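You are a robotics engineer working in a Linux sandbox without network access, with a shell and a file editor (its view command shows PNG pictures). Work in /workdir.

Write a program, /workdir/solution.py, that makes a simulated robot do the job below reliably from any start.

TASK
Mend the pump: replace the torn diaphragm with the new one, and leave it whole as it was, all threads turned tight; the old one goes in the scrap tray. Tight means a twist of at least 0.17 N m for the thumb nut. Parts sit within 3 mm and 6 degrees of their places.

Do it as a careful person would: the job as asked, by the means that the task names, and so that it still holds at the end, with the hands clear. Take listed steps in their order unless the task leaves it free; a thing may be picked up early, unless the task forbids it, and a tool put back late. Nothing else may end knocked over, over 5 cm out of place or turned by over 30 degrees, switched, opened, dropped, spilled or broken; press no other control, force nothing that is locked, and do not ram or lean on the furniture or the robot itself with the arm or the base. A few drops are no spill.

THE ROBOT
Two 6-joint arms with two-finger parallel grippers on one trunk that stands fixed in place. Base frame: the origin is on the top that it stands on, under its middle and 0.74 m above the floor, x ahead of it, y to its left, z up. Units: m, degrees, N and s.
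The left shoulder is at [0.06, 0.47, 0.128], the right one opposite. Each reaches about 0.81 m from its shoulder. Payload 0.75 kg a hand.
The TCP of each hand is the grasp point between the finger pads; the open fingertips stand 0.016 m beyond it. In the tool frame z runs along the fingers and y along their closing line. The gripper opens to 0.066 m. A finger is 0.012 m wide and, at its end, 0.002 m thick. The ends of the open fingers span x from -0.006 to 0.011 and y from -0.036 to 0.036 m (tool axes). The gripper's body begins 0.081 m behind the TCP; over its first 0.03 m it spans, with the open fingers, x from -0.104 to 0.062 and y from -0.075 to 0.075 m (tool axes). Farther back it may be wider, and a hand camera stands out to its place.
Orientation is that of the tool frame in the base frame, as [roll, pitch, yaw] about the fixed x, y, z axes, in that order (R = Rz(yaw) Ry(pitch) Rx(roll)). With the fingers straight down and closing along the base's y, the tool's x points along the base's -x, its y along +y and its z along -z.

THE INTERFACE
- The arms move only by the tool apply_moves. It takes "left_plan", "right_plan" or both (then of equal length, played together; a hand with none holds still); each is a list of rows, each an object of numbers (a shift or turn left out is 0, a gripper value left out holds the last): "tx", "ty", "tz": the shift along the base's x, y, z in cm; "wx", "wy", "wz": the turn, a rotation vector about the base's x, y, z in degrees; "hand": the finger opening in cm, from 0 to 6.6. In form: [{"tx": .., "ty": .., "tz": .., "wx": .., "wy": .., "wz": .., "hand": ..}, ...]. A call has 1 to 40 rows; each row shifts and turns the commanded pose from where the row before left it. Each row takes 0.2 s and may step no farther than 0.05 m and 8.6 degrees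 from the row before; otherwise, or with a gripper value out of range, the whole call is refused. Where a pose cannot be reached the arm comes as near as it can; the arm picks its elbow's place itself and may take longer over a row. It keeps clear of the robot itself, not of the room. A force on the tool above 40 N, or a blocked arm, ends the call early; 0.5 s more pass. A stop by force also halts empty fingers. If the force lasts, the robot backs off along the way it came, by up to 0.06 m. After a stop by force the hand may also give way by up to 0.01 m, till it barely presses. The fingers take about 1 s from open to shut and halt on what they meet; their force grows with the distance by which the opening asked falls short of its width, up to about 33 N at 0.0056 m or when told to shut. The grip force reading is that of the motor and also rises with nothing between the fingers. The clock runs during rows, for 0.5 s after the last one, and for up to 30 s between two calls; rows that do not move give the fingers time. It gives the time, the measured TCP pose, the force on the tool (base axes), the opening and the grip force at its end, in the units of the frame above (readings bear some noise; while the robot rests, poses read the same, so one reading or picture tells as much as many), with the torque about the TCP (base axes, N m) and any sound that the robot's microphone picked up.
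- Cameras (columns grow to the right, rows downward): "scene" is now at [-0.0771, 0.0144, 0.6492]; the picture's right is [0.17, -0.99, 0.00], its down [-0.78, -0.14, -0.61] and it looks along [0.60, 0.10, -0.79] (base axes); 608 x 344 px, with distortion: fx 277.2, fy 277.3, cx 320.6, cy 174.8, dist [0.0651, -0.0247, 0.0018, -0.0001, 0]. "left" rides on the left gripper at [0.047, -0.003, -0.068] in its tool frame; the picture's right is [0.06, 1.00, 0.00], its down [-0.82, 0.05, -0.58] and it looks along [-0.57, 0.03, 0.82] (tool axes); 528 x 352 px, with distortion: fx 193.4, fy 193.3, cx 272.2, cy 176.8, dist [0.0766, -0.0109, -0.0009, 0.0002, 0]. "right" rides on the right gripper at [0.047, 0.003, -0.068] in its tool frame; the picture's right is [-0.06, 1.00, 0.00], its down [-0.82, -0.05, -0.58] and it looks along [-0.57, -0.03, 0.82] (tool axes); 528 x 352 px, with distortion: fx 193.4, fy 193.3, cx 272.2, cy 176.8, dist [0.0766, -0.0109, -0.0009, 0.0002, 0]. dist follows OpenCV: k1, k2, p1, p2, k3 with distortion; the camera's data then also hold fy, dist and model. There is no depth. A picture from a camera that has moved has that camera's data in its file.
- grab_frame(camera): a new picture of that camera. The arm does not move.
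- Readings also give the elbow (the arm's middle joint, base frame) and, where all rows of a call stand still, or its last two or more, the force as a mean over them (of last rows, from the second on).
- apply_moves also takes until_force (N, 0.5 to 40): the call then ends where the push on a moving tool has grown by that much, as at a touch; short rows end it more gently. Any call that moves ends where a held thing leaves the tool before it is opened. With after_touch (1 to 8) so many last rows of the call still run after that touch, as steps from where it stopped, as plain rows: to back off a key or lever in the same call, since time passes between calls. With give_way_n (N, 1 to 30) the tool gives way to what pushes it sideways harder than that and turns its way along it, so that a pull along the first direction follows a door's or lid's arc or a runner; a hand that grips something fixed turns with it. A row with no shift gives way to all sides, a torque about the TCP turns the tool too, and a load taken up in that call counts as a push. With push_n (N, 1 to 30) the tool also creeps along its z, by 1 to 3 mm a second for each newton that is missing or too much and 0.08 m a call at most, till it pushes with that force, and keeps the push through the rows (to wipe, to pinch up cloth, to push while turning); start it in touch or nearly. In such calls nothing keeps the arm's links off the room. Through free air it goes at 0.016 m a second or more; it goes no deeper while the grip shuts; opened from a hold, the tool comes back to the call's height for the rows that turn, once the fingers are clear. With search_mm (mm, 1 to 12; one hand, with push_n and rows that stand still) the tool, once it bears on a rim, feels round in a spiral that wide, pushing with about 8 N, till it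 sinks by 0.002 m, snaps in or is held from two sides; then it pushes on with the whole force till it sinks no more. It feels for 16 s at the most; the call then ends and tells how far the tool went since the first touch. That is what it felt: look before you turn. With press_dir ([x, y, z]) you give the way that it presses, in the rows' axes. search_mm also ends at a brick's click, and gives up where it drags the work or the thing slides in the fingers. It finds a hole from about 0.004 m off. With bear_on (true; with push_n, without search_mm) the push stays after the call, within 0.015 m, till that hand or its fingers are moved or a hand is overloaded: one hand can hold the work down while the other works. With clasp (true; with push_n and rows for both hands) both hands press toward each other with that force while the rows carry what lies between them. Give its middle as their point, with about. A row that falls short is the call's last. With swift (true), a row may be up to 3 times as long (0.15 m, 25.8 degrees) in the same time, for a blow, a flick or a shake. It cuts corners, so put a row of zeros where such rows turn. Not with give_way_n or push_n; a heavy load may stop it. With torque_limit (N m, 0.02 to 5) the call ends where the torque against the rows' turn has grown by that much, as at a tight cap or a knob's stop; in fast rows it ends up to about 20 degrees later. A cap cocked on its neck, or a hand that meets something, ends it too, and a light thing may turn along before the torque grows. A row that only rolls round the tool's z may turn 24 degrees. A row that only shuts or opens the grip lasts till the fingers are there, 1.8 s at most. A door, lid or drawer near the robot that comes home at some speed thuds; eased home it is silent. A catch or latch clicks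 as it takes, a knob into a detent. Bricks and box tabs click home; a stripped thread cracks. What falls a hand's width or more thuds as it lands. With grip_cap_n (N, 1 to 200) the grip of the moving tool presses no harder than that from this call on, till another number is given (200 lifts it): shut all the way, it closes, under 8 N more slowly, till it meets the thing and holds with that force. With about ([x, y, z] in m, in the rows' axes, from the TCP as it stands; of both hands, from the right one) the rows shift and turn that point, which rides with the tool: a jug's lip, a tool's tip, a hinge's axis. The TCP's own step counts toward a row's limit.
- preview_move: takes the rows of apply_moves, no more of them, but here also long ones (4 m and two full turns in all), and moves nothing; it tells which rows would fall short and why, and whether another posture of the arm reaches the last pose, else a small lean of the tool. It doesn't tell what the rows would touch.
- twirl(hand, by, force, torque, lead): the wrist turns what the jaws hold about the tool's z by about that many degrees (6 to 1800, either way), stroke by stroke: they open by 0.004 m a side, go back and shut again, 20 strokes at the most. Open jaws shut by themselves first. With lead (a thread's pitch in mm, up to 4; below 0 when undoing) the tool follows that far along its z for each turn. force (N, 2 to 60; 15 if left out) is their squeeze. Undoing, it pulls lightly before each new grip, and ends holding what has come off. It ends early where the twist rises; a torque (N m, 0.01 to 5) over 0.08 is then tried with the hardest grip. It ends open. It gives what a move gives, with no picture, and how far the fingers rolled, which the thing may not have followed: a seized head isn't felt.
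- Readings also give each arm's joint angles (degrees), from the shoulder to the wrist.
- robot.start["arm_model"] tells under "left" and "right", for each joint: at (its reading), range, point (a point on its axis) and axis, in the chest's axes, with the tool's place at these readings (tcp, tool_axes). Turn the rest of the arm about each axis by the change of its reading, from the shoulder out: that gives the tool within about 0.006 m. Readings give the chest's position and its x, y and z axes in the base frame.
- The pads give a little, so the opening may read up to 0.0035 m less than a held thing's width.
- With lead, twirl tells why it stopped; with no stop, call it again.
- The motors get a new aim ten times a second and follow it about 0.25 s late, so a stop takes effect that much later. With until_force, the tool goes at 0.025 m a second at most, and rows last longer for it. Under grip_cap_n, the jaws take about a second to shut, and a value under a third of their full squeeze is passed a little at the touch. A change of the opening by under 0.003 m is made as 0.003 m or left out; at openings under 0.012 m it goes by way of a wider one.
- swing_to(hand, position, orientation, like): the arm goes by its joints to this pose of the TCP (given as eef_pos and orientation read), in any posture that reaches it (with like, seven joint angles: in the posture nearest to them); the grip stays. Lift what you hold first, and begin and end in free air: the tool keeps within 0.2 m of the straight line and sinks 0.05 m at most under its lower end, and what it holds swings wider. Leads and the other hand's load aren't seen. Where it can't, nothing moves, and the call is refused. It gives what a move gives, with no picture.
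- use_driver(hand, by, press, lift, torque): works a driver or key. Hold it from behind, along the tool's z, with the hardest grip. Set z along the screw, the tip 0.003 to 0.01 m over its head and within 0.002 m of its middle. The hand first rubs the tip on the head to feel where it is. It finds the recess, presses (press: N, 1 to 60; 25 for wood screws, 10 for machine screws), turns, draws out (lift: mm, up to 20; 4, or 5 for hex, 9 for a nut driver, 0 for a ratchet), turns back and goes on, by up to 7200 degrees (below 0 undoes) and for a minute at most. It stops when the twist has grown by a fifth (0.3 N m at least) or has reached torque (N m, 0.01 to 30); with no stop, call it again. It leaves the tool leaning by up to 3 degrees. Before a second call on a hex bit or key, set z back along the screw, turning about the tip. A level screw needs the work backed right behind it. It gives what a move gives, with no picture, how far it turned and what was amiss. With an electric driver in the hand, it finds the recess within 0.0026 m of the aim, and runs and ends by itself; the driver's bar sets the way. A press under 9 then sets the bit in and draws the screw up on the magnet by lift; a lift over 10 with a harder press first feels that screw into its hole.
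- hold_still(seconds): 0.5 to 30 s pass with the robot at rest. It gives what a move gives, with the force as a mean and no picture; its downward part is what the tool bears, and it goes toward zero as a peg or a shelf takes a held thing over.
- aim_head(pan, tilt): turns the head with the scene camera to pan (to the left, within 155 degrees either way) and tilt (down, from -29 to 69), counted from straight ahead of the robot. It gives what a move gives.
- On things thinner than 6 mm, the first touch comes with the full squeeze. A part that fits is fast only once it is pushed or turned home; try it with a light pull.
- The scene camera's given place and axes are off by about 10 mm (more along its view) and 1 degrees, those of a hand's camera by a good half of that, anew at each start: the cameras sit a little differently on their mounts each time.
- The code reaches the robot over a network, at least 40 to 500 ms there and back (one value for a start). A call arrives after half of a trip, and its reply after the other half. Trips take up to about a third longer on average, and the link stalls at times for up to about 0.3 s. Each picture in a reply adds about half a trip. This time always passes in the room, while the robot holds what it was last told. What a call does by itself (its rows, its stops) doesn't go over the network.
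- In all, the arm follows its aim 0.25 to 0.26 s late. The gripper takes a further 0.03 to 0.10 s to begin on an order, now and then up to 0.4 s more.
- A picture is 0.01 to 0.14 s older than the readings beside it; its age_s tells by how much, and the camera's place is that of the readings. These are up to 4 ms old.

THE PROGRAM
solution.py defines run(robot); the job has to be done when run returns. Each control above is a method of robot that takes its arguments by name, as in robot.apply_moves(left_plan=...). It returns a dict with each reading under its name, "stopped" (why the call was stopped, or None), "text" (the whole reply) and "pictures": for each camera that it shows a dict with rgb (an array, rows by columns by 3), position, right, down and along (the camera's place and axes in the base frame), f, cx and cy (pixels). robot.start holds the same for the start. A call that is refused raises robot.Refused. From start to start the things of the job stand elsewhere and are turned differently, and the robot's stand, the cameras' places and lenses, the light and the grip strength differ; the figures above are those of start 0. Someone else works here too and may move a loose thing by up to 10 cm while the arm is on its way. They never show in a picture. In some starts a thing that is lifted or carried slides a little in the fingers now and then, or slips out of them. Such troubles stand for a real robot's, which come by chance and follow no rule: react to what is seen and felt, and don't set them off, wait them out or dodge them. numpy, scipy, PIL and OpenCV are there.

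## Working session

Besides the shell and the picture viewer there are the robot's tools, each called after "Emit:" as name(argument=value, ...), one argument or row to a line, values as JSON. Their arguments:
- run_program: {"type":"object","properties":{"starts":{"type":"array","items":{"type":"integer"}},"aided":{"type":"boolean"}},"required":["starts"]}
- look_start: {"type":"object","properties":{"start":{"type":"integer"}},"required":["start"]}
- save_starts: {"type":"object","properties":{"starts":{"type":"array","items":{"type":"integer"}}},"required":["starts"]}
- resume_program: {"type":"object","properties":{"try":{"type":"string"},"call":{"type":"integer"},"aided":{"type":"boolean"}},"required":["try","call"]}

Start 0 reads:
time_s: 0.0
left_eef_pos: [0.2896, 0.3357, 0.3452]
left_orientation: [179.7, -0.4, 180.0]
left_force: [0.6, -1.1, -0.8]
left_torque: [-0.01, -0.01, -0.01]
left_finger_gap: 0.0661
left_gripper_force: 0.0
left_joint angles: [30.4, -13.2, 0.0, 81.4, 0.0, 112.3, 30.3]
left_elbow: [0.0509, 0.4752, 0.4337]
right_eef_pos: [0.3006, -0.4699, 0.3261]
right_orientation: [179.9, -0.4, 179.9]
right_force: [0.1, 0.2, 0.3]
right_torque: [-0.02, -0.01, 0.0]
right_finger_gap: 0.0661
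right_gripper_force: 0.1
right_joint angles: [0.0, -19.2, 0.0, 90.8, 0.1, 108.9, 0.1]
right_elbow: [0.0169, -0.47, 0.4312]
chest position: [0.0001, 0.0001, 0.1282]
chest axes: [[1.0, 0.0, 0.0], [0.0, 1.0, 0.0], [0.0, 0.0, 1.0]]
head pan, tilt: [9.9, 52.2]
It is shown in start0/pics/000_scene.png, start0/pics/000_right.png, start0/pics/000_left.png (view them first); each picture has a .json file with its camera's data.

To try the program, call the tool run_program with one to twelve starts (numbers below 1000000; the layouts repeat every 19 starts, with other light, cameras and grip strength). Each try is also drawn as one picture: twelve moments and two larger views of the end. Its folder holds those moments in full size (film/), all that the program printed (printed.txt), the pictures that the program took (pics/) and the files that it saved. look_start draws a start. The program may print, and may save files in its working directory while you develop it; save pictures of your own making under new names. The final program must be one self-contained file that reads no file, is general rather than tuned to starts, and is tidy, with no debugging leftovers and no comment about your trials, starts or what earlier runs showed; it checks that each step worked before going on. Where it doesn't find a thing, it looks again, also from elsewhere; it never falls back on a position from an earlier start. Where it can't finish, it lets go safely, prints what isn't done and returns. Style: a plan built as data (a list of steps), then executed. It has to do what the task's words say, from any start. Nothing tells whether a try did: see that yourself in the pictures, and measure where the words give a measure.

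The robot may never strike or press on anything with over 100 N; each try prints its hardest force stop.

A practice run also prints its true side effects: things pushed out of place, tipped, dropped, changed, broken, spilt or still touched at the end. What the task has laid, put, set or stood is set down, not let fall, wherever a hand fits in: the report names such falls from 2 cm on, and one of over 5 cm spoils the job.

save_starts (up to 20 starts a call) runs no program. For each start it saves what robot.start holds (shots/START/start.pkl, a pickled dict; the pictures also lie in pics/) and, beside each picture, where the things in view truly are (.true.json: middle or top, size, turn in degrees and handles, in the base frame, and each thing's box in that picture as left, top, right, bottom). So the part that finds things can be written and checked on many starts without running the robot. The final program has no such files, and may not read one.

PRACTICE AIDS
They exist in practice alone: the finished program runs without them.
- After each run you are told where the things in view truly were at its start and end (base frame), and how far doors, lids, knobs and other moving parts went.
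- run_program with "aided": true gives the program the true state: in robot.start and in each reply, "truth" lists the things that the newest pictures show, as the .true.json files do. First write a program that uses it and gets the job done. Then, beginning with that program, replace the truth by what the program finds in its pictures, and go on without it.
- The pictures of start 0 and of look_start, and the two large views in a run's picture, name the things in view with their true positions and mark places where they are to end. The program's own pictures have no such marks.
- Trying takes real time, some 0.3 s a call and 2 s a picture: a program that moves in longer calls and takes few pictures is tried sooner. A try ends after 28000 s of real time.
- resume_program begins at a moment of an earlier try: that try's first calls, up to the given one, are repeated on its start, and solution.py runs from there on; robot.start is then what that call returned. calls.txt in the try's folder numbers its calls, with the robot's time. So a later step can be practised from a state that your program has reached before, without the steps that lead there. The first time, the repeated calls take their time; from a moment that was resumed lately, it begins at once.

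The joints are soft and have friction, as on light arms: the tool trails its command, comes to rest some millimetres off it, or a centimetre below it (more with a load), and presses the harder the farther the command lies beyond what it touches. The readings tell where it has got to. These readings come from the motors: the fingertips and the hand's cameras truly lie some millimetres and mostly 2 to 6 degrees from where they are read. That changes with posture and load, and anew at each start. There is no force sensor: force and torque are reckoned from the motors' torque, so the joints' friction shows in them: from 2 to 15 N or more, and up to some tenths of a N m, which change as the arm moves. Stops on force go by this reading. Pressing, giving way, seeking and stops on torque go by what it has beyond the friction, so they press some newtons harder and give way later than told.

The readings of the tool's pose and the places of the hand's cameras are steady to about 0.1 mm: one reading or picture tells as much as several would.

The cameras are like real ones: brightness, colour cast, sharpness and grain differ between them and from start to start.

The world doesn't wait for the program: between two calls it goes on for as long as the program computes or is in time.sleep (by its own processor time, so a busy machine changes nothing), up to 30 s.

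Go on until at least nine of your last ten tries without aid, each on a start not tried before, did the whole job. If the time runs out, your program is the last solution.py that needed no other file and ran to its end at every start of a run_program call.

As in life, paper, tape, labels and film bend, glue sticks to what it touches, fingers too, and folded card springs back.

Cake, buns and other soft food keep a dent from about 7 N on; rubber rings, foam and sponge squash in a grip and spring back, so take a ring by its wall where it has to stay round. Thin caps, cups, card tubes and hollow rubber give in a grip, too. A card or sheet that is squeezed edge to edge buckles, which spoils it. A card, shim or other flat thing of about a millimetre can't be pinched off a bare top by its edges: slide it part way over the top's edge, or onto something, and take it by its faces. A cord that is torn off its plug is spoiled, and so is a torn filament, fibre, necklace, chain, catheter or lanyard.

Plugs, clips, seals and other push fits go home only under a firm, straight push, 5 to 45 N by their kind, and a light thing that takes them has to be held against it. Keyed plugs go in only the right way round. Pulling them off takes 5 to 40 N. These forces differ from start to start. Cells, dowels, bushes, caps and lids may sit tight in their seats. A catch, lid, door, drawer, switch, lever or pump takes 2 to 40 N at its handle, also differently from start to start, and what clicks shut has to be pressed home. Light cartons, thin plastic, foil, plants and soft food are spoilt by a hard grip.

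```bash
cd /workdir; ls -laR . | head -50; cat start0/pics/*.json; nproc; free -g; python3 -c "import cv2, scipy, numpy, sys; print(cv2.__version__, scipy.__version__, numpy.__version__, sys.version)"
```

```text
.:
total 16
drwxr-xr-x  4 agent agent 4096 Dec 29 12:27 .
drwxr-xr-x 22 root  root  4096 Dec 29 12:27 ..
drwxr-xr-x  2 agent agent 4096 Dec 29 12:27 pics
drwxr-xr-x  3 agent agent 4096 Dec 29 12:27 start0

./pics:
total 8
drwxr-xr-x 2 agent agent 4096 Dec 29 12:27 .
drwxr-xr-x 4 agent agent 4096 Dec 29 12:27 ..

./start0:
total 12
drwxr-xr-x 3 agent agent 4096 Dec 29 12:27 .
drwxr-xr-x 4 agent agent 4096 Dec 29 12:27 ..
drwxr-xr-x 2 agent agent 4096 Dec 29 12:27 pics

./start0/pics:
total 824
drwxr-xr-x 2 agent agent   4096 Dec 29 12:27 .
drwxr-xr-x 3 agent agent   4096 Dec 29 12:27 ..
-rw-r--r-- 1 agent agent    276 Jan  1  1970 000_left.json
-rw-r--r-- 1 agent agent 244745 Jan  1  1970 000_left.png
-rw-r--r-- 1 agent agent    279 Jan  1  1970 000_right.json
-rw-r--r-- 1 agent agent 263420 Jan  1  1970 000_right.png
-rw-r--r-- 1 agent agent    278 Jan  1  1970 000_scene.json
-rw-r--r-- 1 agent agent 307872 Jan  1  1970 000_scene.png
{"position": [0.2431, 0.3328, 0.4141], "right": [-0.0605, 0.9982, 0.0053], "down": [0.821, 0.0468, 0.5691], "along": [0.5678, 0.0389, -0.8222], "f": 193.4, "cx": 272.2, "cy": 176.8, "fy": 193.3, "dist": [0.0766, -0.0109, -0.0009, 0.0002, 0], "model": "radial", "age_s": 0.019}{"position": [0.2552, -0.4671, 0.3949], "right": [0.0605, 0.9982, 0.0002], "down": [0.8204, -0.0497, 0.5696], "along": [0.5686, -0.0343, -0.8219], "f": 193.4, "cx": 272.2, "cy": 176.8, "fy": 193.3, "dist": [0.0766, -0.0109, -0.0009, 0.0002, 0], "model": "radial", "age_s": 0.015}{"position": [-0.0771, 0.0144, 0.6492], "right": [0.1711, -0.9853, 0.0], "down": [-0.7786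, -0.1352, -0.6128], "along": [0.6037, 0.1048, -0.7903], "f": 277.2, "cx": 320.6, "cy": 174.8, "fy": 277.3, "dist": [0.0651, -0.0247, 0.0018, -0.0001, 0], "model": "radial", "age_s": 0.034}2
               total        used        free      shared  buff/cache   available
Mem:               3           0           3           0           0           3
Swap:              0           0           0
4.12.0 1.16.1 2.3.5 3.13.15 (main, Aug  5 2026, 12:25:43) [GCC 15.3.0]
```

View /workdir/start0/pics/000_scene.png

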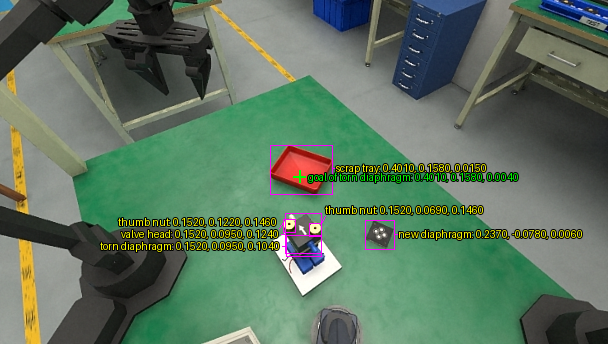

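View /workdir/start0/pics/000_right.png

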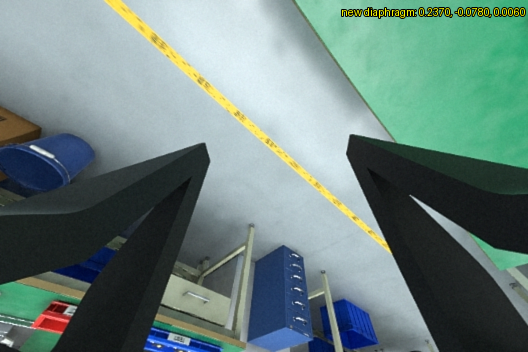

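View /workdir/start0/pics/000_left.png

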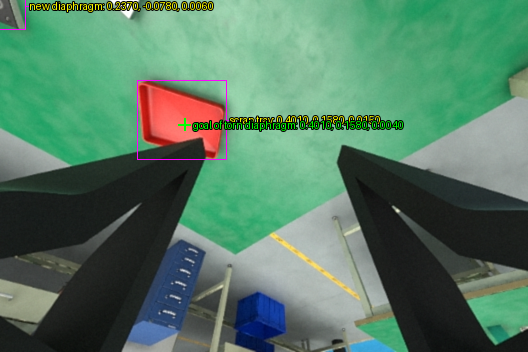

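Emit:
save_starts(
  starts=[0,1,2,3,4,5,6,7,8,9,10,11,12,13,14,15,16,17,18],
)

```text
shots/0: start.pkl, pics/000_scene.true.json, pics/000_right.true.json, pics/000_left.true.json
shots/1: start.pkl, pics/000_scene.true.json, pics/000_right.true.json, pics/000_left.true.json
shots/2: start.pkl, pics/000_scene.true.json, pics/000_right.true.json, pics/000_left.true.json
shots/3: start.pkl, pics/000_scene.true.json, pics/000_right.true.json, pics/000_left.true.json
start 4: the simulator could not run this start; take another
shots/5: start.pkl, pics/000_scene.true.json, pics/000_right.true.json, pics/000_left.true.json
shots/6: start.pkl, pics/000_scene.true.json, pics/000_right.true.json, pics/000_left.true.json
shots/7: start.pkl, pics/000_scene.true.json, pics/000_right.true.json, pics/000_left.true.json
shots/8: start.pkl, pics/000_scene.true.json, pics/000_right.true.json, pics/000_left.true.json
shots/9: start.pkl, pics/000_scene.true.json, pics/000_right.true.json, pics/000_left.true.json
shots/10: start.pkl, pics/000_scene.true.json, pics/000_right.true.json, pics/000_left.true.json
shots/11: start.pkl, pics/000_scene.true.json, pics/000_right.true.json, pics/000_left.true.json
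shots/12: start.pkl, pics/000_scene.true.json, pics/000_right.true.json, pics/000_left.true.json
shots/13: start.pkl, pics/000_scene.true.json, pics/000_right.true.json, pics/000_left.true.json
shots/14: start.pkl, pics/000_scene.true.json, pics/000_right.true.json, pics/000_left.true.json
shots/15: start.pkl, pics/000_scene.true.json, pics/000_right.true.json, pics/000_left.true.json
shots/16: start.pkl, pics/000_scene.true.json, pics/000_right.true.json, pics/000_left.true.json
shots/17: start.pkl, pics/000_scene.true.json, pics/000_right.true.json, pics/000_left.true.json
shots/18: start.pkl, pics/000_scene.true.json, pics/000_right.true.json, pics/000_left.true.json
```

```bash
cd /workdir; ls shots/0 shots/0/pics; cat shots/0/pics/000_scene.true.json; echo; python3 -c "
import pickle
d=pickle.load(open('shots/0/start.pkl','rb'))
for k,v in d.items():
    if k=='pictures':
        for c,p in v.items(): print(c,{a:(b if a!='rgb' else b.shape) for a,b in p.items()})
    else: print(k,':',v)
"
```

```text
shots/0:
pics
start.pkl

shots/0/pics:
000_left.json
000_left.png
000_left.true.json
000_right.json
000_right.png
000_right.true.json
000_scene.json
000_scene.png
000_scene.true.json
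{"time_s": 0.0, "things": [{"name": "new diaphragm", "centre": [0.237, -0.078, 0.006], "size": [0.054, 0.054, 0.012], "yaw": 163.0, "tilt": 0, "foot_top_z": [0.0, 0.012], "box": [365, 220, 394, 249]}, {"name": "valve head", "centre": [0.152, 0.095, 0.124], "size": [0.098, 0.054, 0.028], "yaw": 45.0, "tilt": 0, "foot_top_z": [0.11, 0.138], "box": [285, 213, 321, 253]}, {"name": "thumb nut", "centre": [0.152, 0.069, 0.146], "size": [0.024, 0.023, 0.017], "yaw": 45.0, "tilt": 0, "foot_top_z": [0.138, 0.155], "box": [309, 223, 321, 236]}, {"name": "thumb nut", "centre": [0.152, 0.122, 0.146], "size": [0.024, 0.023, 0.017], "yaw": 45.0, "tilt": 0, "foot_top_z": [0.138, 0.155], "box": [283, 219, 295, 232]}, {"name": "torn diaphragm", "centre": [0.152, 0.095, 0.104], "size": [0.054, 0.054, 0.012], "yaw": 45.0, "tilt": 0, "foot_top_z": [0.098, 0.11], "box": [286, 235, 321, 256]}, {"name": "mend scrap", "top": [0.401, 0.158, 0.004], "size": [0.144, 0.114], "yaw": 76.0}, {"name": "scrap tray", "centre": [0.401, 0.158, 0.015], "size": [0.15, 0.12, 0.03], "yaw": 76.0, "tilt": 0, "foot_top_z": [0.0, 0.03], "box": [270, 145, 332, 194]}]}
stopped : None
text : time_s: 0.0
left_eef_pos: [0.2896, 0.3357, 0.3452]
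left_orientation: [179.7, -0.4, 180.0]
left_force: [0.6, -1.1, -0.8]
left_torque: [-0.01, -0.01, -0.01]
left_finger_gap: 0.0661
left_gripper_force: 0.0
left_joint angles: [30.4, -13.2, 0.0, 81.4, 0.0, 112.3, 30.3]
left_elbow: [0.0509, 0.4752, 0.4337]
right_eef_pos: [0.3006, -0.4699, 0.3261]
right_orientation: [179.9, -0.4, 179.9]
right_force: [0.1, 0.2, 0.3]
right_torque: [-0.02, -0.01, 0.0]
right_finger_gap: 0.0661
right_gripper_force: 0.1
right_joint angles: [0.0, -19.2, 0.0, 90.8, 0.1, 108.9, 0.1]
right_elbow: [0.0169, -0.47, 0.4312]
chest position: [0.0001, 0.0001, 0.1282]
chest axes: [[1.0, 0.0, 0.0], [0.0, 1.0, 0.0], [0.0, 0.0, 1.0]]
head pan, tilt: [9.9, 52.2]
time_s : 0.0
left_eef_pos : [0.2896, 0.3357, 0.3452]
left_orientation : [179.7, -0.4, 180.0]
left_force : [0.6, -1.1, -0.8]
left_torque : [-0.01, -0.01, -0.01]
left_finger_gap : 0.0661
left_gripper_force : 0.0
left_joint angles : [30.4, -13.2, 0.0, 81.4, 0.0, 112.3, 30.3]
left_elbow : [0.0509, 0.4752, 0.4337]
right_eef_pos : [0.3006, -0.4699, 0.3261]
right_orientation : [179.9, -0.4, 179.9]
right_force : [0.1, 0.2, 0.3]
right_torque : [-0.02, -0.01, 0.0]
right_finger_gap : 0.0661
right_gripper_force : 0.1
right_joint angles : [0.0, -19.2, 0.0, 90.8, 0.1, 108.9, 0.1]
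right_elbow : [0.0169, -0.47, 0.4312]
chest position : [0.0001, 0.0001, 0.1282]
chest axes : [[1.0, 0.0, 0.0], [0.0, 1.0, 0.0], [0.0, 0.0, 1.0]]
head pan, tilt : [9.9, 52.2]
scene {'position': array([-0.0771,  0.0144,  0.6492]), 'right': array([ 0.1711, -0.9853,  0.    ]), 'down': array([-0.7786, -0.1352, -0.6128]), 'along': array([ 0.6037,  0.1048, -0.7903]), 'f': 277.2, 'cx': 320.6, 'cy': 174.8, 'fy': 277.3, 'dist': array([ 0.0651, -0.0247,  0.0018, -0.0001,  0.    ]), 'model': 'radial', 'age_s': 0.034, 'rgb': (344, 608, 3)}
right {'position': array([ 0.2552, -0.4671,  0.3949]), 'right': array([6.050e-02, 9.982e-01, 2.000e-04]), 'down': array([ 0.8204, -0.0497,  0.5696]), 'along': array([ 0.5686, -0.0343, -0.8219]), 'f': 193.4, 'cx': 272.2, 'cy': 176.8, 'fy': 193.3, 'dist': array([ 0.0766, -0.0109, -0.0009,  0.0002,  0.    ]), 'model': 'radial', 'age_s': 0.015, 'rgb': (352, 528, 3)}
left {'position': array([0.2431, 0.3328, 0.4141]), 'right': array([-0.0605,  0.9982,  0.0053]), 'down': array([0.821 , 0.0468, 0.5691]), 'along': array([ 0.5678,  0.0389, -0.8222]), 'f': 193.4, 'cx': 272.2, 'cy': 176.8, 'fy': 193.3, 'dist': array([ 0.0766, -0.0109, -0.0009,  0.0002,  0.    ]), 'model': 'radial', 'age_s': 0.019, 'rgb': (352, 528, 3)}
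arm_model : {'left': {'at': [30.37, -13.21, 0.01, 81.41, -0.04, 112.34, 30.32], 'range': [[-175.0, 175.0], [-104.0, 70.0], [0.0, 0.0], [2.0, 178.0], [-175.0, 175.0], [-105.0, 126.0], [-175.0, 175.0]], 'point': [[0.06, 0.47, -0.048], [0.06, 0.47, 0.0], [0.06, 0.47, 0.0], [0.0509, 0.4754, 0.3057], [0.2111, 0.3815, 0.38], [0.2912, 0.3345, 0.4172], [0.2904, 0.3351, 0.3124]], 'axis': [[0.0, 0.0, -1.0], [0.5056, 0.8628, 0.0], [0.0, 0.0, 0.0], [0.5056, 0.8628, 0.0], [-0.801, 0.4694, -0.3715], [0.5054, 0.8629, 0.0006], [0.0077, -0.0052, 1.0]], 'slides': [False, False, False, False, False, False, False], 'tcp': [0.2897, 0.3356, 0.2174], 'tool_axes': [[-1.0, -0.0002, 0.0069], [-0.0001, 1.0, 0.0052], [-0.0069, 0.0052, -1.0]]}, 'right': {'at': [-0.01, -19.24, 0.0, 90.78, 0.06, 108.86, 0.05], 'range': [[-175.0, 175.0], [-104.0, 70.0], [0.0, 0.0], [2.0, 178.0], [-175.0, 175.0], [-105.0, 126.0], [-175.0, 175.0]], 'point': [[0.06, -0.47, -0.048], [0.06, -0.47, 0.0], [0.06, -0.47, 0.0], [0.0174, -0.47, 0.3029], [0.2071, -0.47, 0.3662], [0.3019, -0.47, 0.3979], [0.3012, -0.4699, 0.2932]], 'axis': [[0.0, 0.0, 1.0], [0.0001, 1.0, 0.0], [0.0, 0.0, 0.0], [0.0001, 1.0, 0.0], [0.9485, -0.0001, 0.3167], [-0.0002, 1.0, 0.0009], [-0.0069, 0.0009, -1.0]], 'slides': [False, False, False, False, False, False, False], 'tcp': [0.3006, -0.4698, 0.1982], 'tool_axes': [[-1.0, 0.0015, 0.0061], [0.0016, 1.0, 0.0009], [-0.0061, 0.0009, -1.0]]}}
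```

```bash
cd /workdir; python3 -c "
import pickle,json,glob,numpy as np,cv2
ims=[]
for s in range(19):
    try: d=pickle.load(open(f'shots/{s}/start.pkl','rb'))
    except: continue
    t=json.load(open(f'shots/{s}/pics/000_scene.true.json'))
    print(s,'L',d['left_eef_pos'],'R',d['right_eef_pos'],d['head pan, tilt'], d['pictures']['scene']['position'], d['pictures']['scene']['f'],d['pictures']['left']['f'], d['arm_model']['left']['point'][0])
    for th in t['things']:
        print('    ',th['name'],th.get('centre',th.get('top')),th['size'],th['yaw'])
    im=d['pictures']['scene']['rgb'][:,:,::-1].copy()
    cv2.putText(im,str(s),(5,25),0,1,(0,0,255),2)
    ims.append(im)
for k in range(0,18,6):
    g=np.vstack([np.hstack(ims[k+i*2:k+i*2+2]) for i in range(3)])
    cv2.imwrite(f'/tmp/g{k//6}.png',g)
"
```

```text
0 L [0.2896, 0.3357, 0.3452] R [0.3006, -0.4699, 0.3261] [9.9, 52.2] [-0.0771  0.0144  0.6492] 277.2 193.4 [0.06, 0.47, -0.048]
     new diaphragm [0.237, -0.078, 0.006] [0.054, 0.054, 0.012] 163.0
     valve head [0.152, 0.095, 0.124] [0.098, 0.054, 0.028] 45.0
     thumb nut [0.152, 0.069, 0.146] [0.024, 0.023, 0.017] 45.0
     thumb nut [0.152, 0.122, 0.146] [0.024, 0.023, 0.017] 45.0
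     torn diaphragm [0.152, 0.095, 0.104] [0.054, 0.054, 0.012] 45.0
     mend scrap [0.401, 0.158, 0.004] [0.144, 0.114] 76.0
     scrap tray [0.401, 0.158, 0.015] [0.15, 0.12, 0.03] 76.0
1 L [0.3437, 0.4033, 0.2909] R [0.3001, -0.4699, 0.3265] [22.1, 59.5] [-0.0905  0.0282  0.6392] 258.4 193.4 [0.06, 0.47, -0.048]
     new diaphragm [0.266, -0.128, 0.006] [0.054, 0.054, 0.012] -29.0
     valve head [0.152, 0.095, 0.124] [0.098, 0.054, 0.028] 45.0
     thumb nut [0.152, 0.069, 0.146] [0.024, 0.023, 0.017] 45.0
     thumb nut [0.152, 0.122, 0.146] [0.024, 0.023, 0.017] 45.0
     torn diaphragm [0.152, 0.095, 0.104] [0.054, 0.054, 0.012] 45.0
     mend scrap [0.18, 0.277, 0.004] [0.144, 0.114] 15.0
     scrap tray [0.18, 0.277, 0.015] [0.15, 0.12, 0.03] 15.0
2 L [0.2813, 0.3099, 0.3617] R [0.3005, -0.4697, 0.3267] [8.2, 63.2] [-0.091   0.0099  0.6344] 273.6 193.4 [0.06, 0.47, -0.048]
     new diaphragm [0.284, -0.072, 0.006] [0.054, 0.054, 0.012] 11.0
     valve head [0.152, 0.095, 0.124] [0.098, 0.054, 0.028] 45.0
     thumb nut [0.152, 0.069, 0.146] [0.024, 0.023, 0.017] 45.0
     thumb nut [0.152, 0.122, 0.146] [0.024, 0.023, 0.017] 45.0
     torn diaphragm [0.152, 0.095, 0.104] [0.054, 0.054, 0.012] 45.0
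     mend scrap [0.365, 0.251, 0.004] [0.144, 0.114] 26.0
     scrap tray [0.365, 0.251, 0.015] [0.15, 0.12, 0.03] 26.0
3 L [0.2928, 0.1999, 0.2899] R [0.3005, -0.4699, 0.327] [-26.1, 68.8] [-0.1048 -0.027   0.6281] 233.9 193.4 [0.06, 0.47, -0.048]
     new diaphragm [0.104, 0.146, 0.006] [0.054, 0.054, 0.012] 156.0
     valve head [0.131, 0.046, 0.124] [0.098, 0.054, 0.028] -135.0
     thumb nut [0.131, 0.072, 0.146] [0.024, 0.023, 0.017] -135.0
     thumb nut [0.131, 0.02, 0.146] [0.024, 0.023, 0.017] -135.0
     torn diaphragm [0.131, 0.046, 0.104] [0.054, 0.054, 0.012] -135.0
     mend scrap [0.084, -0.127, 0.004] [0.144, 0.114] -164.0
     repair leaflet [0.441, 0.163, 0.133] [0.42, 0.193, 0.265] -149.0
5 L [0.2728, 0.2263, 0.3188] R [0.3005, -0.4696, 0.3261] [9.6, 68.8] [-0.0995  0.0102  0.6281] 265.1 193.4 [0.06, 0.47, -0.048]
     new diaphragm [0.061, 0.242, 0.006] [0.054, 0.054, 0.012] -70.0
     valve head [0.131, 0.046, 0.124] [0.098, 0.054, 0.028] -135.0
     thumb nut [0.131, 0.072, 0.146] [0.024, 0.023, 0.017] -135.0
     thumb nut [0.131, 0.02, 0.146] [0.024, 0.023, 0.017] -135.0
     torn diaphragm [0.131, 0.046, 0.104] [0.054, 0.054, 0.012] -135.0
     mend scrap [0.06, -0.184, 0.004] [0.144, 0.114] -103.0
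     repair leaflet [0.432, 0.177, 0.133] [0.42, 0.193, 0.265] -137.0
6 L [0.2667, 0.3225, 0.3597] R [0.3007, -0.4704, 0.3263] [39.5, 68.8] [-0.1126  0.0391  0.6281] 262.3 193.4 [0.06, 0.47, -0.048]
     new diaphragm [0.114, -0.035, 0.006] [0.054, 0.054, 0.012] 14.0
     valve head [0.152, 0.095, 0.124] [0.098, 0.054, 0.028] 45.0
     thumb nut [0.152, 0.069, 0.146] [0.024, 0.023, 0.017] 45.0
     thumb nut [0.152, 0.122, 0.146] [0.024, 0.023, 0.017] 45.0
     torn diaphragm [0.152, 0.095, 0.104] [0.054, 0.054, 0.012] 45.0
     mend scrap [0.263, 0.371, 0.004] [0.144, 0.114] 71.0
     scrap tray [0.263, 0.371, 0.015] [0.15, 0.12, 0.03] 71.0
7 L [0.3007, 0.47, 0.3265] R [0.3008, -0.4699, 0.3262] [16.8, 68.8] [-0.1012  0.0178  0.6281] 227.8 193.4 [0.06, 0.47, -0.048]
     new diaphragm [0.295, -0.285, 0.006] [0.054, 0.054, 0.012] 62.0
     valve head [0.09, -0.075, 0.124] [0.098, 0.054, 0.028] 90.0
     thumb nut [0.109, -0.093, 0.146] [0.024, 0.023, 0.017] 90.0
     thumb nut [0.072, -0.056, 0.146] [0.024, 0.023, 0.017] 90.0
     torn diaphragm [0.09, -0.075, 0.104] [0.054, 0.054, 0.012] 90.0
     mend scrap [0.13, 0.137, 0.004] [0.144, 0.114] 78.0
8 L [0.2914, 0.2025, 0.2907] R [0.3008, -0.4701, 0.3266] [-34.0, 68.8] [-0.1091 -0.0344  0.6281] 293.6 193.4 [0.06, 0.47, -0.048]
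     new diaphragm [0.004, 0.13, 0.006] [0.054, 0.054, 0.012] -78.0
     valve head [0.131, 0.046, 0.124] [0.098, 0.054, 0.028] -135.0
     thumb nut [0.131, 0.072, 0.146] [0.024, 0.023, 0.017] -135.0
     thumb nut [0.131, 0.02, 0.146] [0.024, 0.023, 0.017] -135.0
     torn diaphragm [0.131, 0.046, 0.104] [0.054, 0.054, 0.012] -135.0
     mend scrap [0.051, -0.17, 0.004] [0.144, 0.114] -160.0
     repair leaflet [0.509, 0.125, 0.133] [0.42, 0.193, 0.265] -118.0
9 L [0.2611, 0.3782, 0.3756] R [0.3009, -0.47, 0.3266] [30.8, 53.1] [-0.0886  0.0425  0.648 ] 247.7 193.4 [0.06, 0.47, -0.048]
     new diaphragm [0.234, 0.174, 0.006] [0.054, 0.054, 0.012] -29.0
     valve head [0.152, 0.095, 0.124] [0.098, 0.054, 0.028] 45.0
     thumb nut [0.152, 0.069, 0.146] [0.024, 0.023, 0.017] 45.0
     thumb nut [0.152, 0.122, 0.146] [0.024, 0.023, 0.017] 45.0
     torn diaphragm [0.152, 0.095, 0.104] [0.054, 0.054, 0.012] 45.0
     mend scrap [0.303, 0.307, 0.004] [0.144, 0.114] 30.0
     scrap tray [0.303, 0.307, 0.015] [0.15, 0.12, 0.03] 30.0
10 L [0.2886, 0.3036, 0.2911] R [0.3005, -0.4702, 0.3259] [30.5, 52.7] [-0.088   0.0425  0.6485] 223.9 193.4 [0.06, 0.47, -0.048]
     new diaphragm [0.192, -0.14, 0.006] [0.054, 0.054, 0.012] -63.0
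     valve head [0.152, 0.095, 0.124] [0.098, 0.054, 0.028] 45.0
     thumb nut [0.152, 0.069, 0.146] [0.024, 0.023, 0.017] 45.0
     thumb nut [0.152, 0.122, 0.146] [0.024, 0.023, 0.017] 45.0
     torn diaphragm [0.152, 0.095, 0.104] [0.054, 0.054, 0.012] 45.0
     mend scrap [0.351, 0.267, 0.004] [0.144, 0.114] 18.0
     scrap tray [0.351, 0.267, 0.015] [0.15, 0.12, 0.03] 18.0
11 L [0.2967, 0.194, 0.2899] R [0.2864, -0.0471, 0.2885] [-32.7, 68.8] [-0.1084 -0.0332  0.6281] 226.6 193.4 [0.06, 0.47, -0.048]
     new diaphragm [0.08, -0.207, 0.006] [0.054, 0.054, 0.012] -69.0
     valve head [0.117, 0.06, 0.124] [0.098, 0.054, 0.028] 45.0
     thumb nut [0.117, 0.034, 0.146] [0.024, 0.023, 0.017] 45.0
     thumb nut [0.117, 0.086, 0.146] [0.024, 0.023, 0.017] 45.0
     torn diaphragm [0.117, 0.06, 0.104] [0.054, 0.054, 0.012] 45.0
     mend scrap [0.322, 0.09, 0.004] [0.144, 0.114] 35.0
     scrap tray [0.322, 0.09, 0.015] [0.15, 0.12, 0.03] 35.0
12 L [0.3026, 0.2894, 0.3437] R [0.3006, -0.4701, 0.3258] [2.2, 63.1] [-0.0902  0.0027  0.6347] 264.9 193.4 [0.06, 0.47, -0.048]
     new diaphragm [0.1, -0.087, 0.006] [0.054, 0.054, 0.012] 55.0
     valve head [0.117, 0.06, 0.124] [0.098, 0.054, 0.028] 45.0
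     thumb nut [0.117, 0.034, 0.146] [0.024, 0.023, 0.017] 45.0
     thumb nut [0.117, 0.086, 0.146] [0.024, 0.023, 0.017] 45.0
     torn diaphragm [0.117, 0.06, 0.104] [0.054, 0.054, 0.012] 45.0
     mend scrap [0.354, 0.168, 0.004] [0.144, 0.114] 22.0
     scrap tray [0.354, 0.168, 0.015] [0.15, 0.12, 0.03] 22.0
13 L [0.2737, 0.2252, 0.3384] R [0.3004, -0.4697, 0.3268] [4.1, 68.8] [-0.0988  0.0043  0.6281] 270.4 193.4 [0.06, 0.47, -0.048]
     new diaphragm [0.121, -0.243, 0.006] [0.054, 0.054, 0.012] -147.0
     valve head [0.117, 0.06, 0.124] [0.098, 0.054, 0.028] 45.0
     thumb nut [0.117, 0.034, 0.146] [0.024, 0.023, 0.017] 45.0
     thumb nut [0.117, 0.086, 0.146] [0.024, 0.023, 0.017] 45.0
     torn diaphragm [0.117, 0.06, 0.104] [0.054, 0.054, 0.012] 45.0
     mend scrap [0.191, 0.243, 0.004] [0.144, 0.114] 50.0
     scrap tray [0.191, 0.243, 0.015] [0.15, 0.12, 0.03] 50.0
14 L [0.331, 0.2567, 0.2908] R [0.3006, -0.47, 0.3269] [-6.0, 70.0] [-0.1009 -0.0062  0.6268] 224.8 193.4 [0.06, 0.47, -0.048]
     new diaphragm [0.194, 0.287, 0.006] [0.054, 0.054, 0.012] 51.0
     valve head [0.131, 0.046, 0.124] [0.098, 0.054, 0.028] -135.0
     thumb nut [0.131, 0.072, 0.146] [0.024, 0.023, 0.017] -135.0
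     thumb nut [0.131, 0.02, 0.146] [0.024, 0.023, 0.017] -135.0
     torn diaphragm [0.131, 0.046, 0.104] [0.054, 0.054, 0.012] -135.0
     mend scrap [0.046, -0.192, 0.004] [0.144, 0.114] -158.0
     repair leaflet [0.435, 0.112, 0.133] [0.42, 0.193, 0.265] -139.0
15 L [0.3204, 0.27, 0.2904] R [0.3007, -0.4695, 0.3263] [-14.1, 53.7] [-0.0801 -0.02    0.6471] 227.5 193.4 [0.06, 0.47, -0.048]
     new diaphragm [0.112, -0.061, 0.006] [0.054, 0.054, 0.012] -49.0
     valve head [0.117, 0.06, 0.124] [0.098, 0.054, 0.028] 45.0
     thumb nut [0.117, 0.034, 0.146] [0.024, 0.023, 0.017] 45.0
     thumb nut [0.117, 0.086, 0.146] [0.024, 0.023, 0.017] 45.0
     torn diaphragm [0.117, 0.06, 0.104] [0.054, 0.054, 0.012] 45.0
     mend scrap [0.363, 0.161, 0.004] [0.144, 0.114] 41.0
     scrap tray [0.363, 0.161, 0.015] [0.15, 0.12, 0.03] 41.0
16 L [0.3002, 0.4698, 0.3309] R [0.2874, -0.429, 0.3343] [0.4, 68.8] [-9.860e-02  4.000e-04  6.281e-01] 254.0 193.4 [0.06, 0.47, -0.048]
     new diaphragm [0.276, -0.174, 0.006] [0.054, 0.054, 0.012] 122.0
     valve head [0.09, -0.075, 0.124] [0.098, 0.054, 0.028] 90.0
     thumb nut [0.108, -0.094, 0.146] [0.024, 0.023, 0.017] 90.0
     thumb nut [0.071, -0.057, 0.146] [0.024, 0.023, 0.017] 90.0
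     torn diaphragm [0.09, -0.075, 0.104] [0.054, 0.054, 0.012] 90.0
     mend scrap [0.136, 0.101, 0.004] [0.144, 0.114] 91.0
17 L [0.3971, 0.4707, 0.2876] R [0.307, -0.2849, 0.2913] [-30.5, 55.3] [-0.0908 -0.0408  0.6448] 261.3 193.4 [0.06, 0.47, -0.048]
     new diaphragm [0.159, -0.031, 0.006] [0.054, 0.054, 0.012] -47.0
     valve head [0.36, -0.075, 0.124] [0.098, 0.054, 0.028] -90.0
     thumb nut [0.341, -0.057, 0.146] [0.024, 0.023, 0.017] -90.0
     thumb nut [0.378, -0.094, 0.146] [0.024, 0.023, 0.017] -90.0
     torn diaphragm [0.36, -0.075, 0.104] [0.054, 0.054, 0.012] -90.0
     mend scrap [0.254, -0.308, 0.004] [0.144, 0.114] -110.0
     scrap tray [0.254, -0.308, 0.015] [0.15, 0.12, 0.03] -110.0
     spare switch box [0.51, 0.693, 0.016] [0.05, 0.07, 0.032] -92.0
     spare switch box [0.51, 0.759, 0.016] [0.05, 0.07, 0.032] -86.0
     spare switch box [0.598, 0.759, 0.016] [0.05, 0.07, 0.032] -94.0
18 L [0.3525, 0.2889, 0.2904] R [0.2855, -0.0529, 0.2888] [27.2, 52.9] [-0.0859  0.0381  0.6482] 232.1 193.4 [0.06, 0.47, -0.048]
     new diaphragm [0.233, -0.119, 0.006] [0.054, 0.054, 0.012] -122.0
     valve head [0.117, 0.06, 0.124] [0.098, 0.054, 0.028] 45.0
     thumb nut [0.117, 0.034, 0.146] [0.024, 0.023, 0.017] 45.0
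     thumb nut [0.117, 0.086, 0.146] [0.024, 0.023, 0.017] 45.0
     torn diaphragm [0.117, 0.06, 0.104] [0.054, 0.054, 0.012] 45.0
     mend scrap [0.383, 0.136, 0.004] [0.144, 0.114] 68.0
     scrap tray [0.383, 0.136, 0.015] [0.15, 0.12, 0.03] 68.0
```

View /tmp/g0.png

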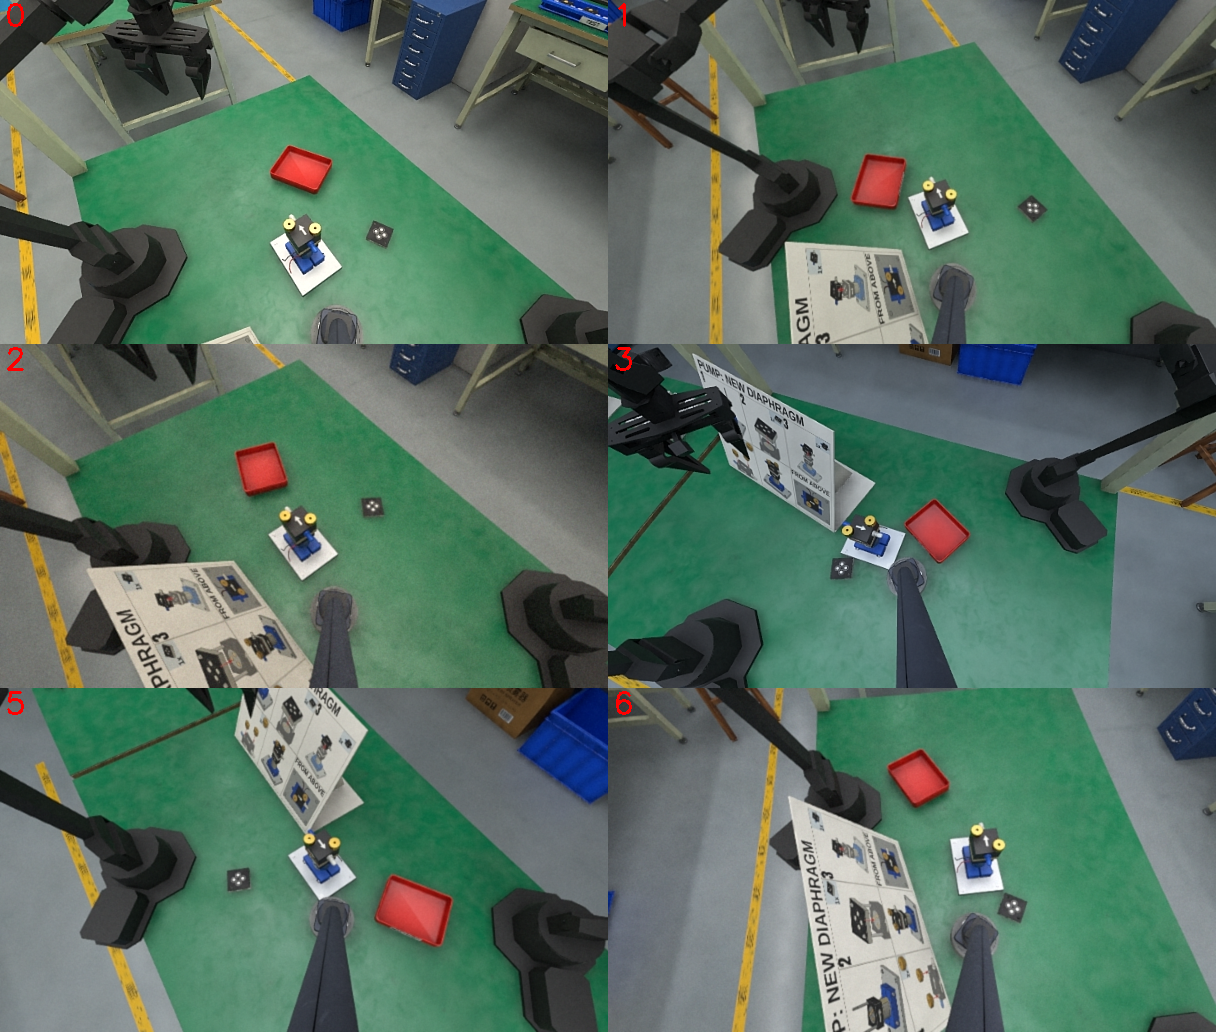

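View /tmp/g1.png

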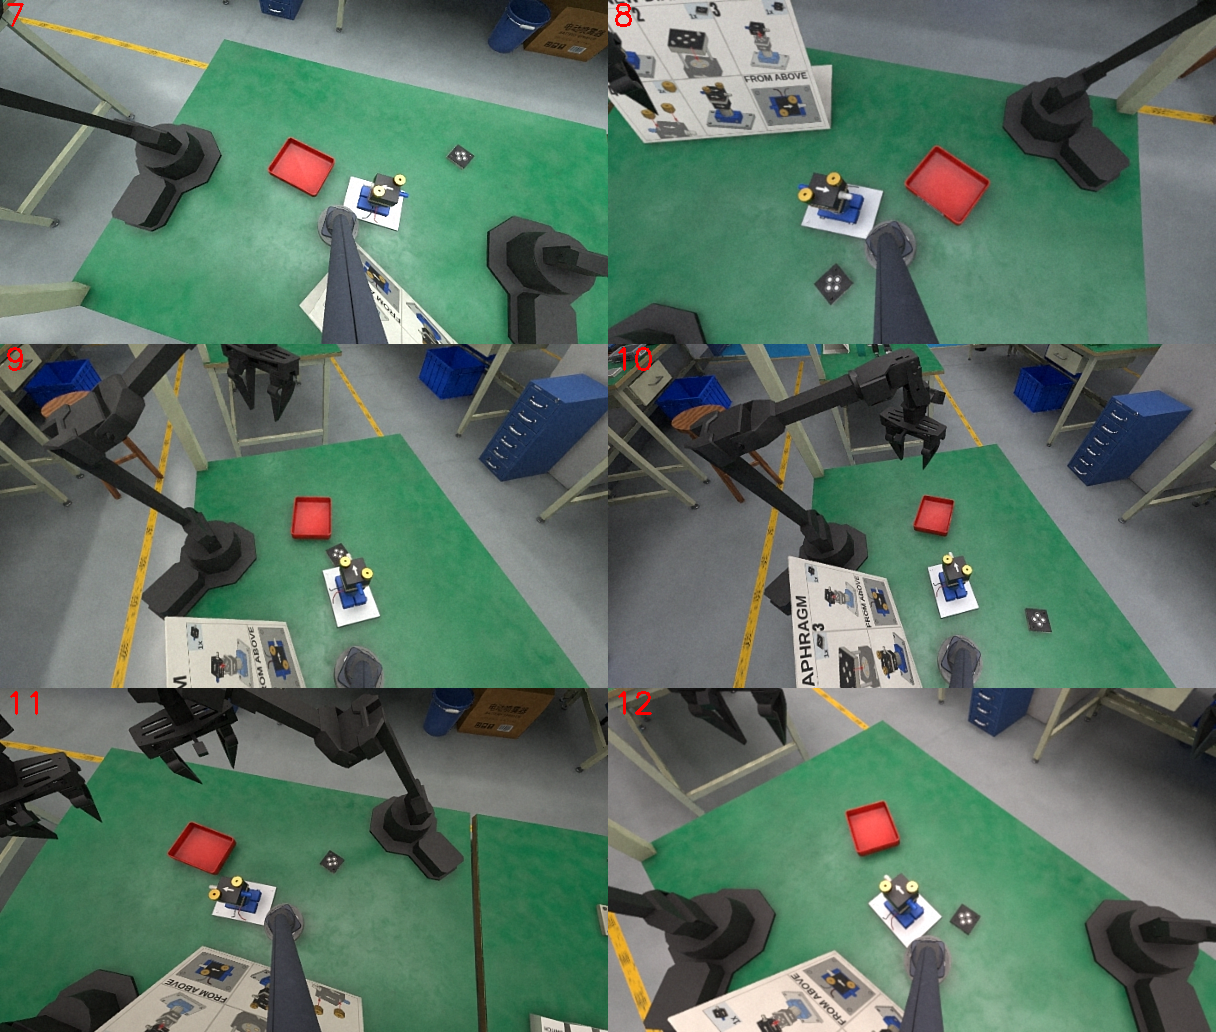

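View /tmp/g2.png

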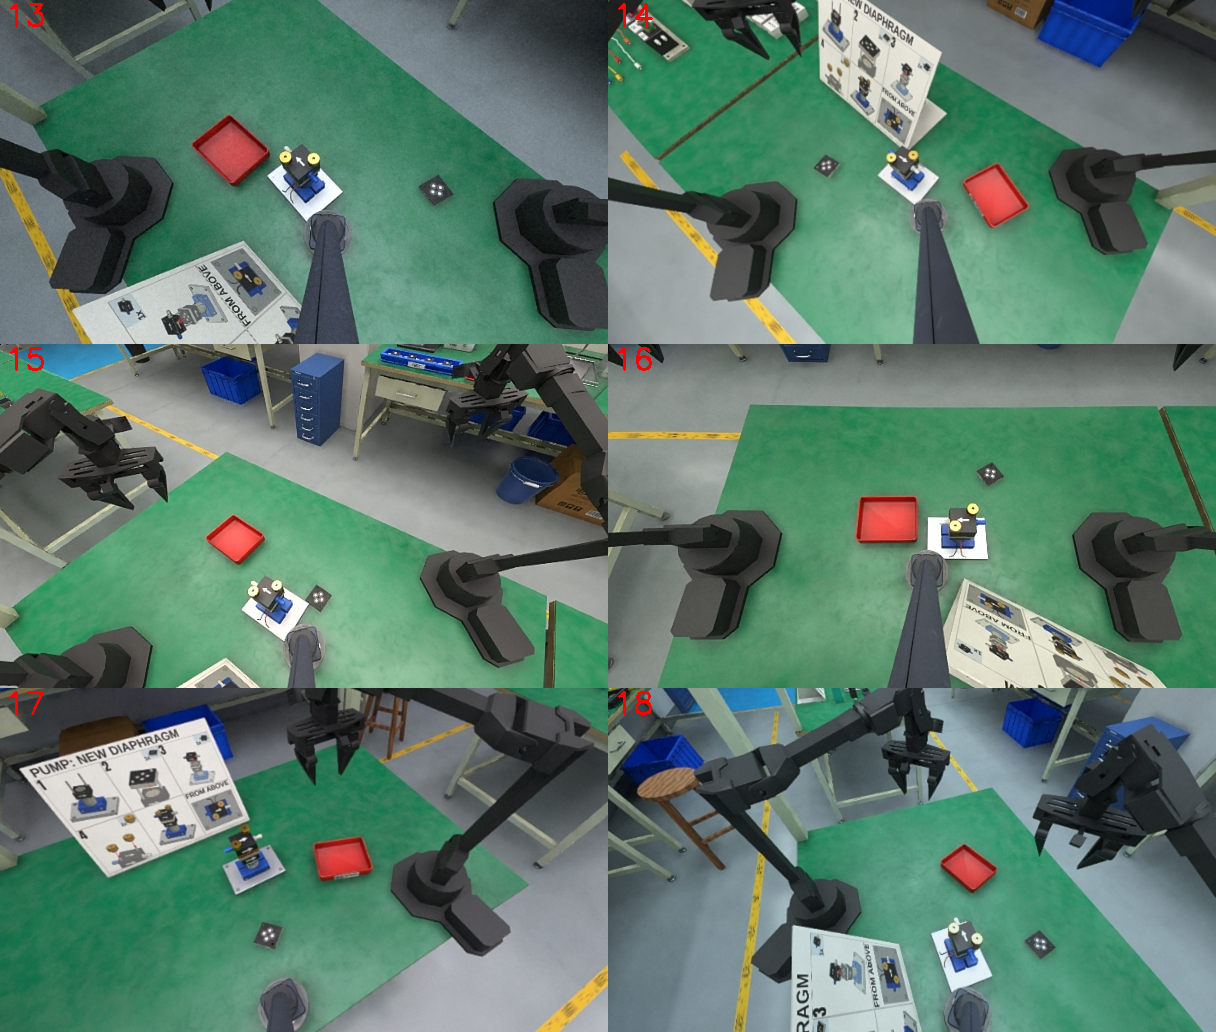

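```bash
cd /workdir; cat > solution.py <<'EOF'
import numpy as np, os, sys, time
from scipy.spatial.transform import Rotation as Rot
def pose(r,h):
    return np.array(r[h+'_eef_pos']), Rot.from_euler('xyz',r[h+'_orientation'],degrees=True)
def go(robot,st,h,p,R,hand=None):
    p0,R0=pose(st,h)
    d=np.array(p)-p0; w=(R*R0.inv()).as_rotvec(degrees=True)
    n=int(max(1,np.ceil(np.linalg.norm(d)/0.03),np.ceil(np.linalg.norm(w)/7)))
    rows=[dict(tx=d[0]*100/n,ty=d[1]*100/n,tz=d[2]*100/n,wx=w[0]/n,wy=w[1]/n,wz=w[2]/n) for i in range(n)]
    if hand is not None:
        for r in rows: r['hand']=hand
    t=time.time()
    r=robot.apply_moves(**{h+'_plan':rows})
    print('GO',p,time.time()-t); print(r['text']); print(list(r['pictures'].keys()))
    return r
def down(yaw,tilt=0):
    # yaw: direction in which camera looks
    return Rot.from_euler('z',yaw,degrees=True)*Rot.from_euler('y',-tilt,degrees=True)*Rot.from_euler('xyz',[180,0,180],degrees=True)
def run(robot):
    print(os.getcwd(), os.listdir('.'), os.path.exists('/workdir/shots'), dir(robot))
    st=robot.start
    print(st.get('truth'))
    st=go(robot,st,'left',[0.2,0.25,0.29],down(-45))
    st=go(robot,st,'left',[0.2,0.27,0.25],down(-40,30))
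    robot.grab_frame(camera='left')
    st=go(robot,st,'left',[0.131,0.1,0.25],down(-90))
    st=go(robot,st,'left',[0.131,0.072,0.19],down(-90))
    robot.grab_frame(camera='left')
    st=go(robot,st,'left',[0.131,0.12,0.19],down(-90,20))
    st=go(robot,st,'left',[0.131,0.14,0.13],down(-90,20))
    robot.grab_frame(camera='left')
    r=robot.aim_head(pan=15,tilt=45)
    print(r['text'], list(r['pictures']))
EOF
```

```text
(no output)
```

Emit:
run_program(
  starts=[3],
  aided=true,
)

```text
start 3: the program ran to its end; ended at 11 s after 10 calls; force stops 0; side effects: none; picture: runs/002_start3/film.png
truly, at the start (base frame, m): new diaphragm middle [0.104, 0.146, 0.006], turned 156.0 degrees; valve head middle [0.131, 0.046, 0.124], turned -135.0 degrees; thumb nut middle [0.131, 0.072, 0.146], turned -135.0 degrees; thumb nut middle [0.131, 0.02, 0.146], turned -135.0 degrees; torn diaphragm middle [0.131, 0.046, 0.104], turned -135.0 degrees; mend scrap top [0.084, -0.127, 0.004], turned -164.0 degrees; repair leaflet middle [0.441, 0.163, 0.133], turned -149.0 degrees
truly, at the end (base frame, m): new diaphragm middle [0.104, 0.146, 0.006], turned 156.0 degrees; valve head middle [0.131, 0.046, 0.124], turned -135.0 degrees; thumb nut middle [0.131, 0.072, 0.146], turned -135.0 degrees; thumb nut middle [0.131, 0.02, 0.146], turned -135.0 degrees; torn diaphragm middle [0.131, 0.046, 0.104], turned -135.0 degrees; mend scrap top [0.084, -0.127, 0.004], turned -164.0 degrees; scrap tray middle [0.084, -0.127, 0.015], turned -164.0 degrees; repair leaflet middle [0.441, 0.163, 0.133], turned -149.0 degrees
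-0.0, -0.0, 0.128]
chest axes: [[1.0, 0.0, 0.0], [0.0, 1.0, 0.0], [0.0, 0.0, 1.0]]
head pan, tilt: [-26.1, 68.8]
[]
GO [0.131, 0.12, 0.19] 0.6288011074066162
time_s: 8.7
left_eef_pos: [0.1288, 0.1169, 0.1816]
left_orientation: [-179.9, 18.3, 89.9]
left_force: [1.0, -3.0, 1.1]
left_torque: [0.04, -0.01, -0.02]
left_finger_gap: 0.066
left_gripper_force: 0.1
left_joint angles: [76.6, -10.3, 0.0, 112.3, 5.0, 60.3, -15.5]
left_elbow: [0.0612, 0.4652, 0.434]
right_eef_pos: [0.3005, -0.4696, 0.3269]
right_orientation: [179.9, -0.2, -179.8]
right_force: [0.5, -0.1, 0.3]
right_torque: [-0.04, -0.02, -0.01]
right_finger_gap: 0.066
right_gripper_force: 0.1
right_joint angles: [0.0, -19.3, 0.0, 90.7, 0.1, 108.8, -0.2]
right_elbow: [0.017, -0.47, 0.4308]
left joints allow a turn about the tool's z of: [160.0, -190.0]
chest position: [-0.0, -0.0, 0.128]
chest axes: [[1.0, 0.0, 0.0], [0.0, 1.0, 0.0], [0.0, 0.0, 1.0]]
head pan, tilt: [-26.1, 68.8]
[]
GO [0.131, 0.14, 0.13] 0.5296955108642578
time_s: 9.7
left_eef_pos: [0.1316, 0.1428, 0.1334]
left_orientation: [-179.8, 20.1, 90.1]
left_force: [0.0, -4.0, -0.4]
left_torque: [0.05, 0.03, 0.0]
left_finger_gap: 0.066
left_gripper_force: 0.0
left_joint angles: [74.4, -13.0, 0.0, 125.1, 7.3, 48.8, -19.5]
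left_elbow: [0.0569, 0.4791, 0.4339]
right_eef_pos: [0.3004, -0.4696, 0.3269]
right_orientation: [179.9, -0.2, -179.8]
right_force: [-0.2, 0.1, 0.4]
right_torque: [-0.01, -0.01, 0.0]
right_finger_gap: 0.066
right_gripper_force: 0.1
right_joint angles: [0.0, -19.3, 0.0, 90.7, 0.1, 108.8, -0.2]
right_elbow: [0.017, -0.47, 0.4308]
left joints allow a turn about the tool's z of: [150.0, -190.0]
chest position: [-0.0, -0.0, 0.128]
chest axes: [[1.0, 0.0, 0.0], [0.0, 1.0, 0.0], [0.0, 0.0, 1.0]]
head pan, tilt: [-26.1, 68.8]
[]
time_s: 11.3
left_eef_pos: [0.1317, 0.1436, 0.1324]
left_orientation: [-179.8, 20.2, 90.1]
left_force: [0.6, -3.6, 0.0]
left_torque: [0.1, -0.04, 0.0]
left_finger_gap: 0.066
left_gripper_force: 0.0
left_joint angles: [74.3, -13.1, 0.0, 125.4, 7.3, 48.5, -19.6]
left_elbow: [0.0569, 0.48, 0.4338]
right_eef_pos: [0.3004, -0.4696, 0.3269]
right_orientation: [179.9, -0.2, -179.8]
right_force: [-0.8, 0.9, 0.2]
right_torque: [0.03, -0.04, 0.02]
right_finger_gap: 0.066
right_gripper_force: 0.0
right_joint angles: [0.0, -19.3, 0.0, 90.7, 0.1, 108.8, -0.2]
right_elbow: [0.017, -0.47, 0.4308]
chest position: [-0.0, -0.0, 0.128]
chest axes: [[1.0, 0.0, 0.0], [0.0, 1.0, 0.0], [0.0, 0.0, 1.0]]
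head pan, tilt: [15.0, 45.0] []
```

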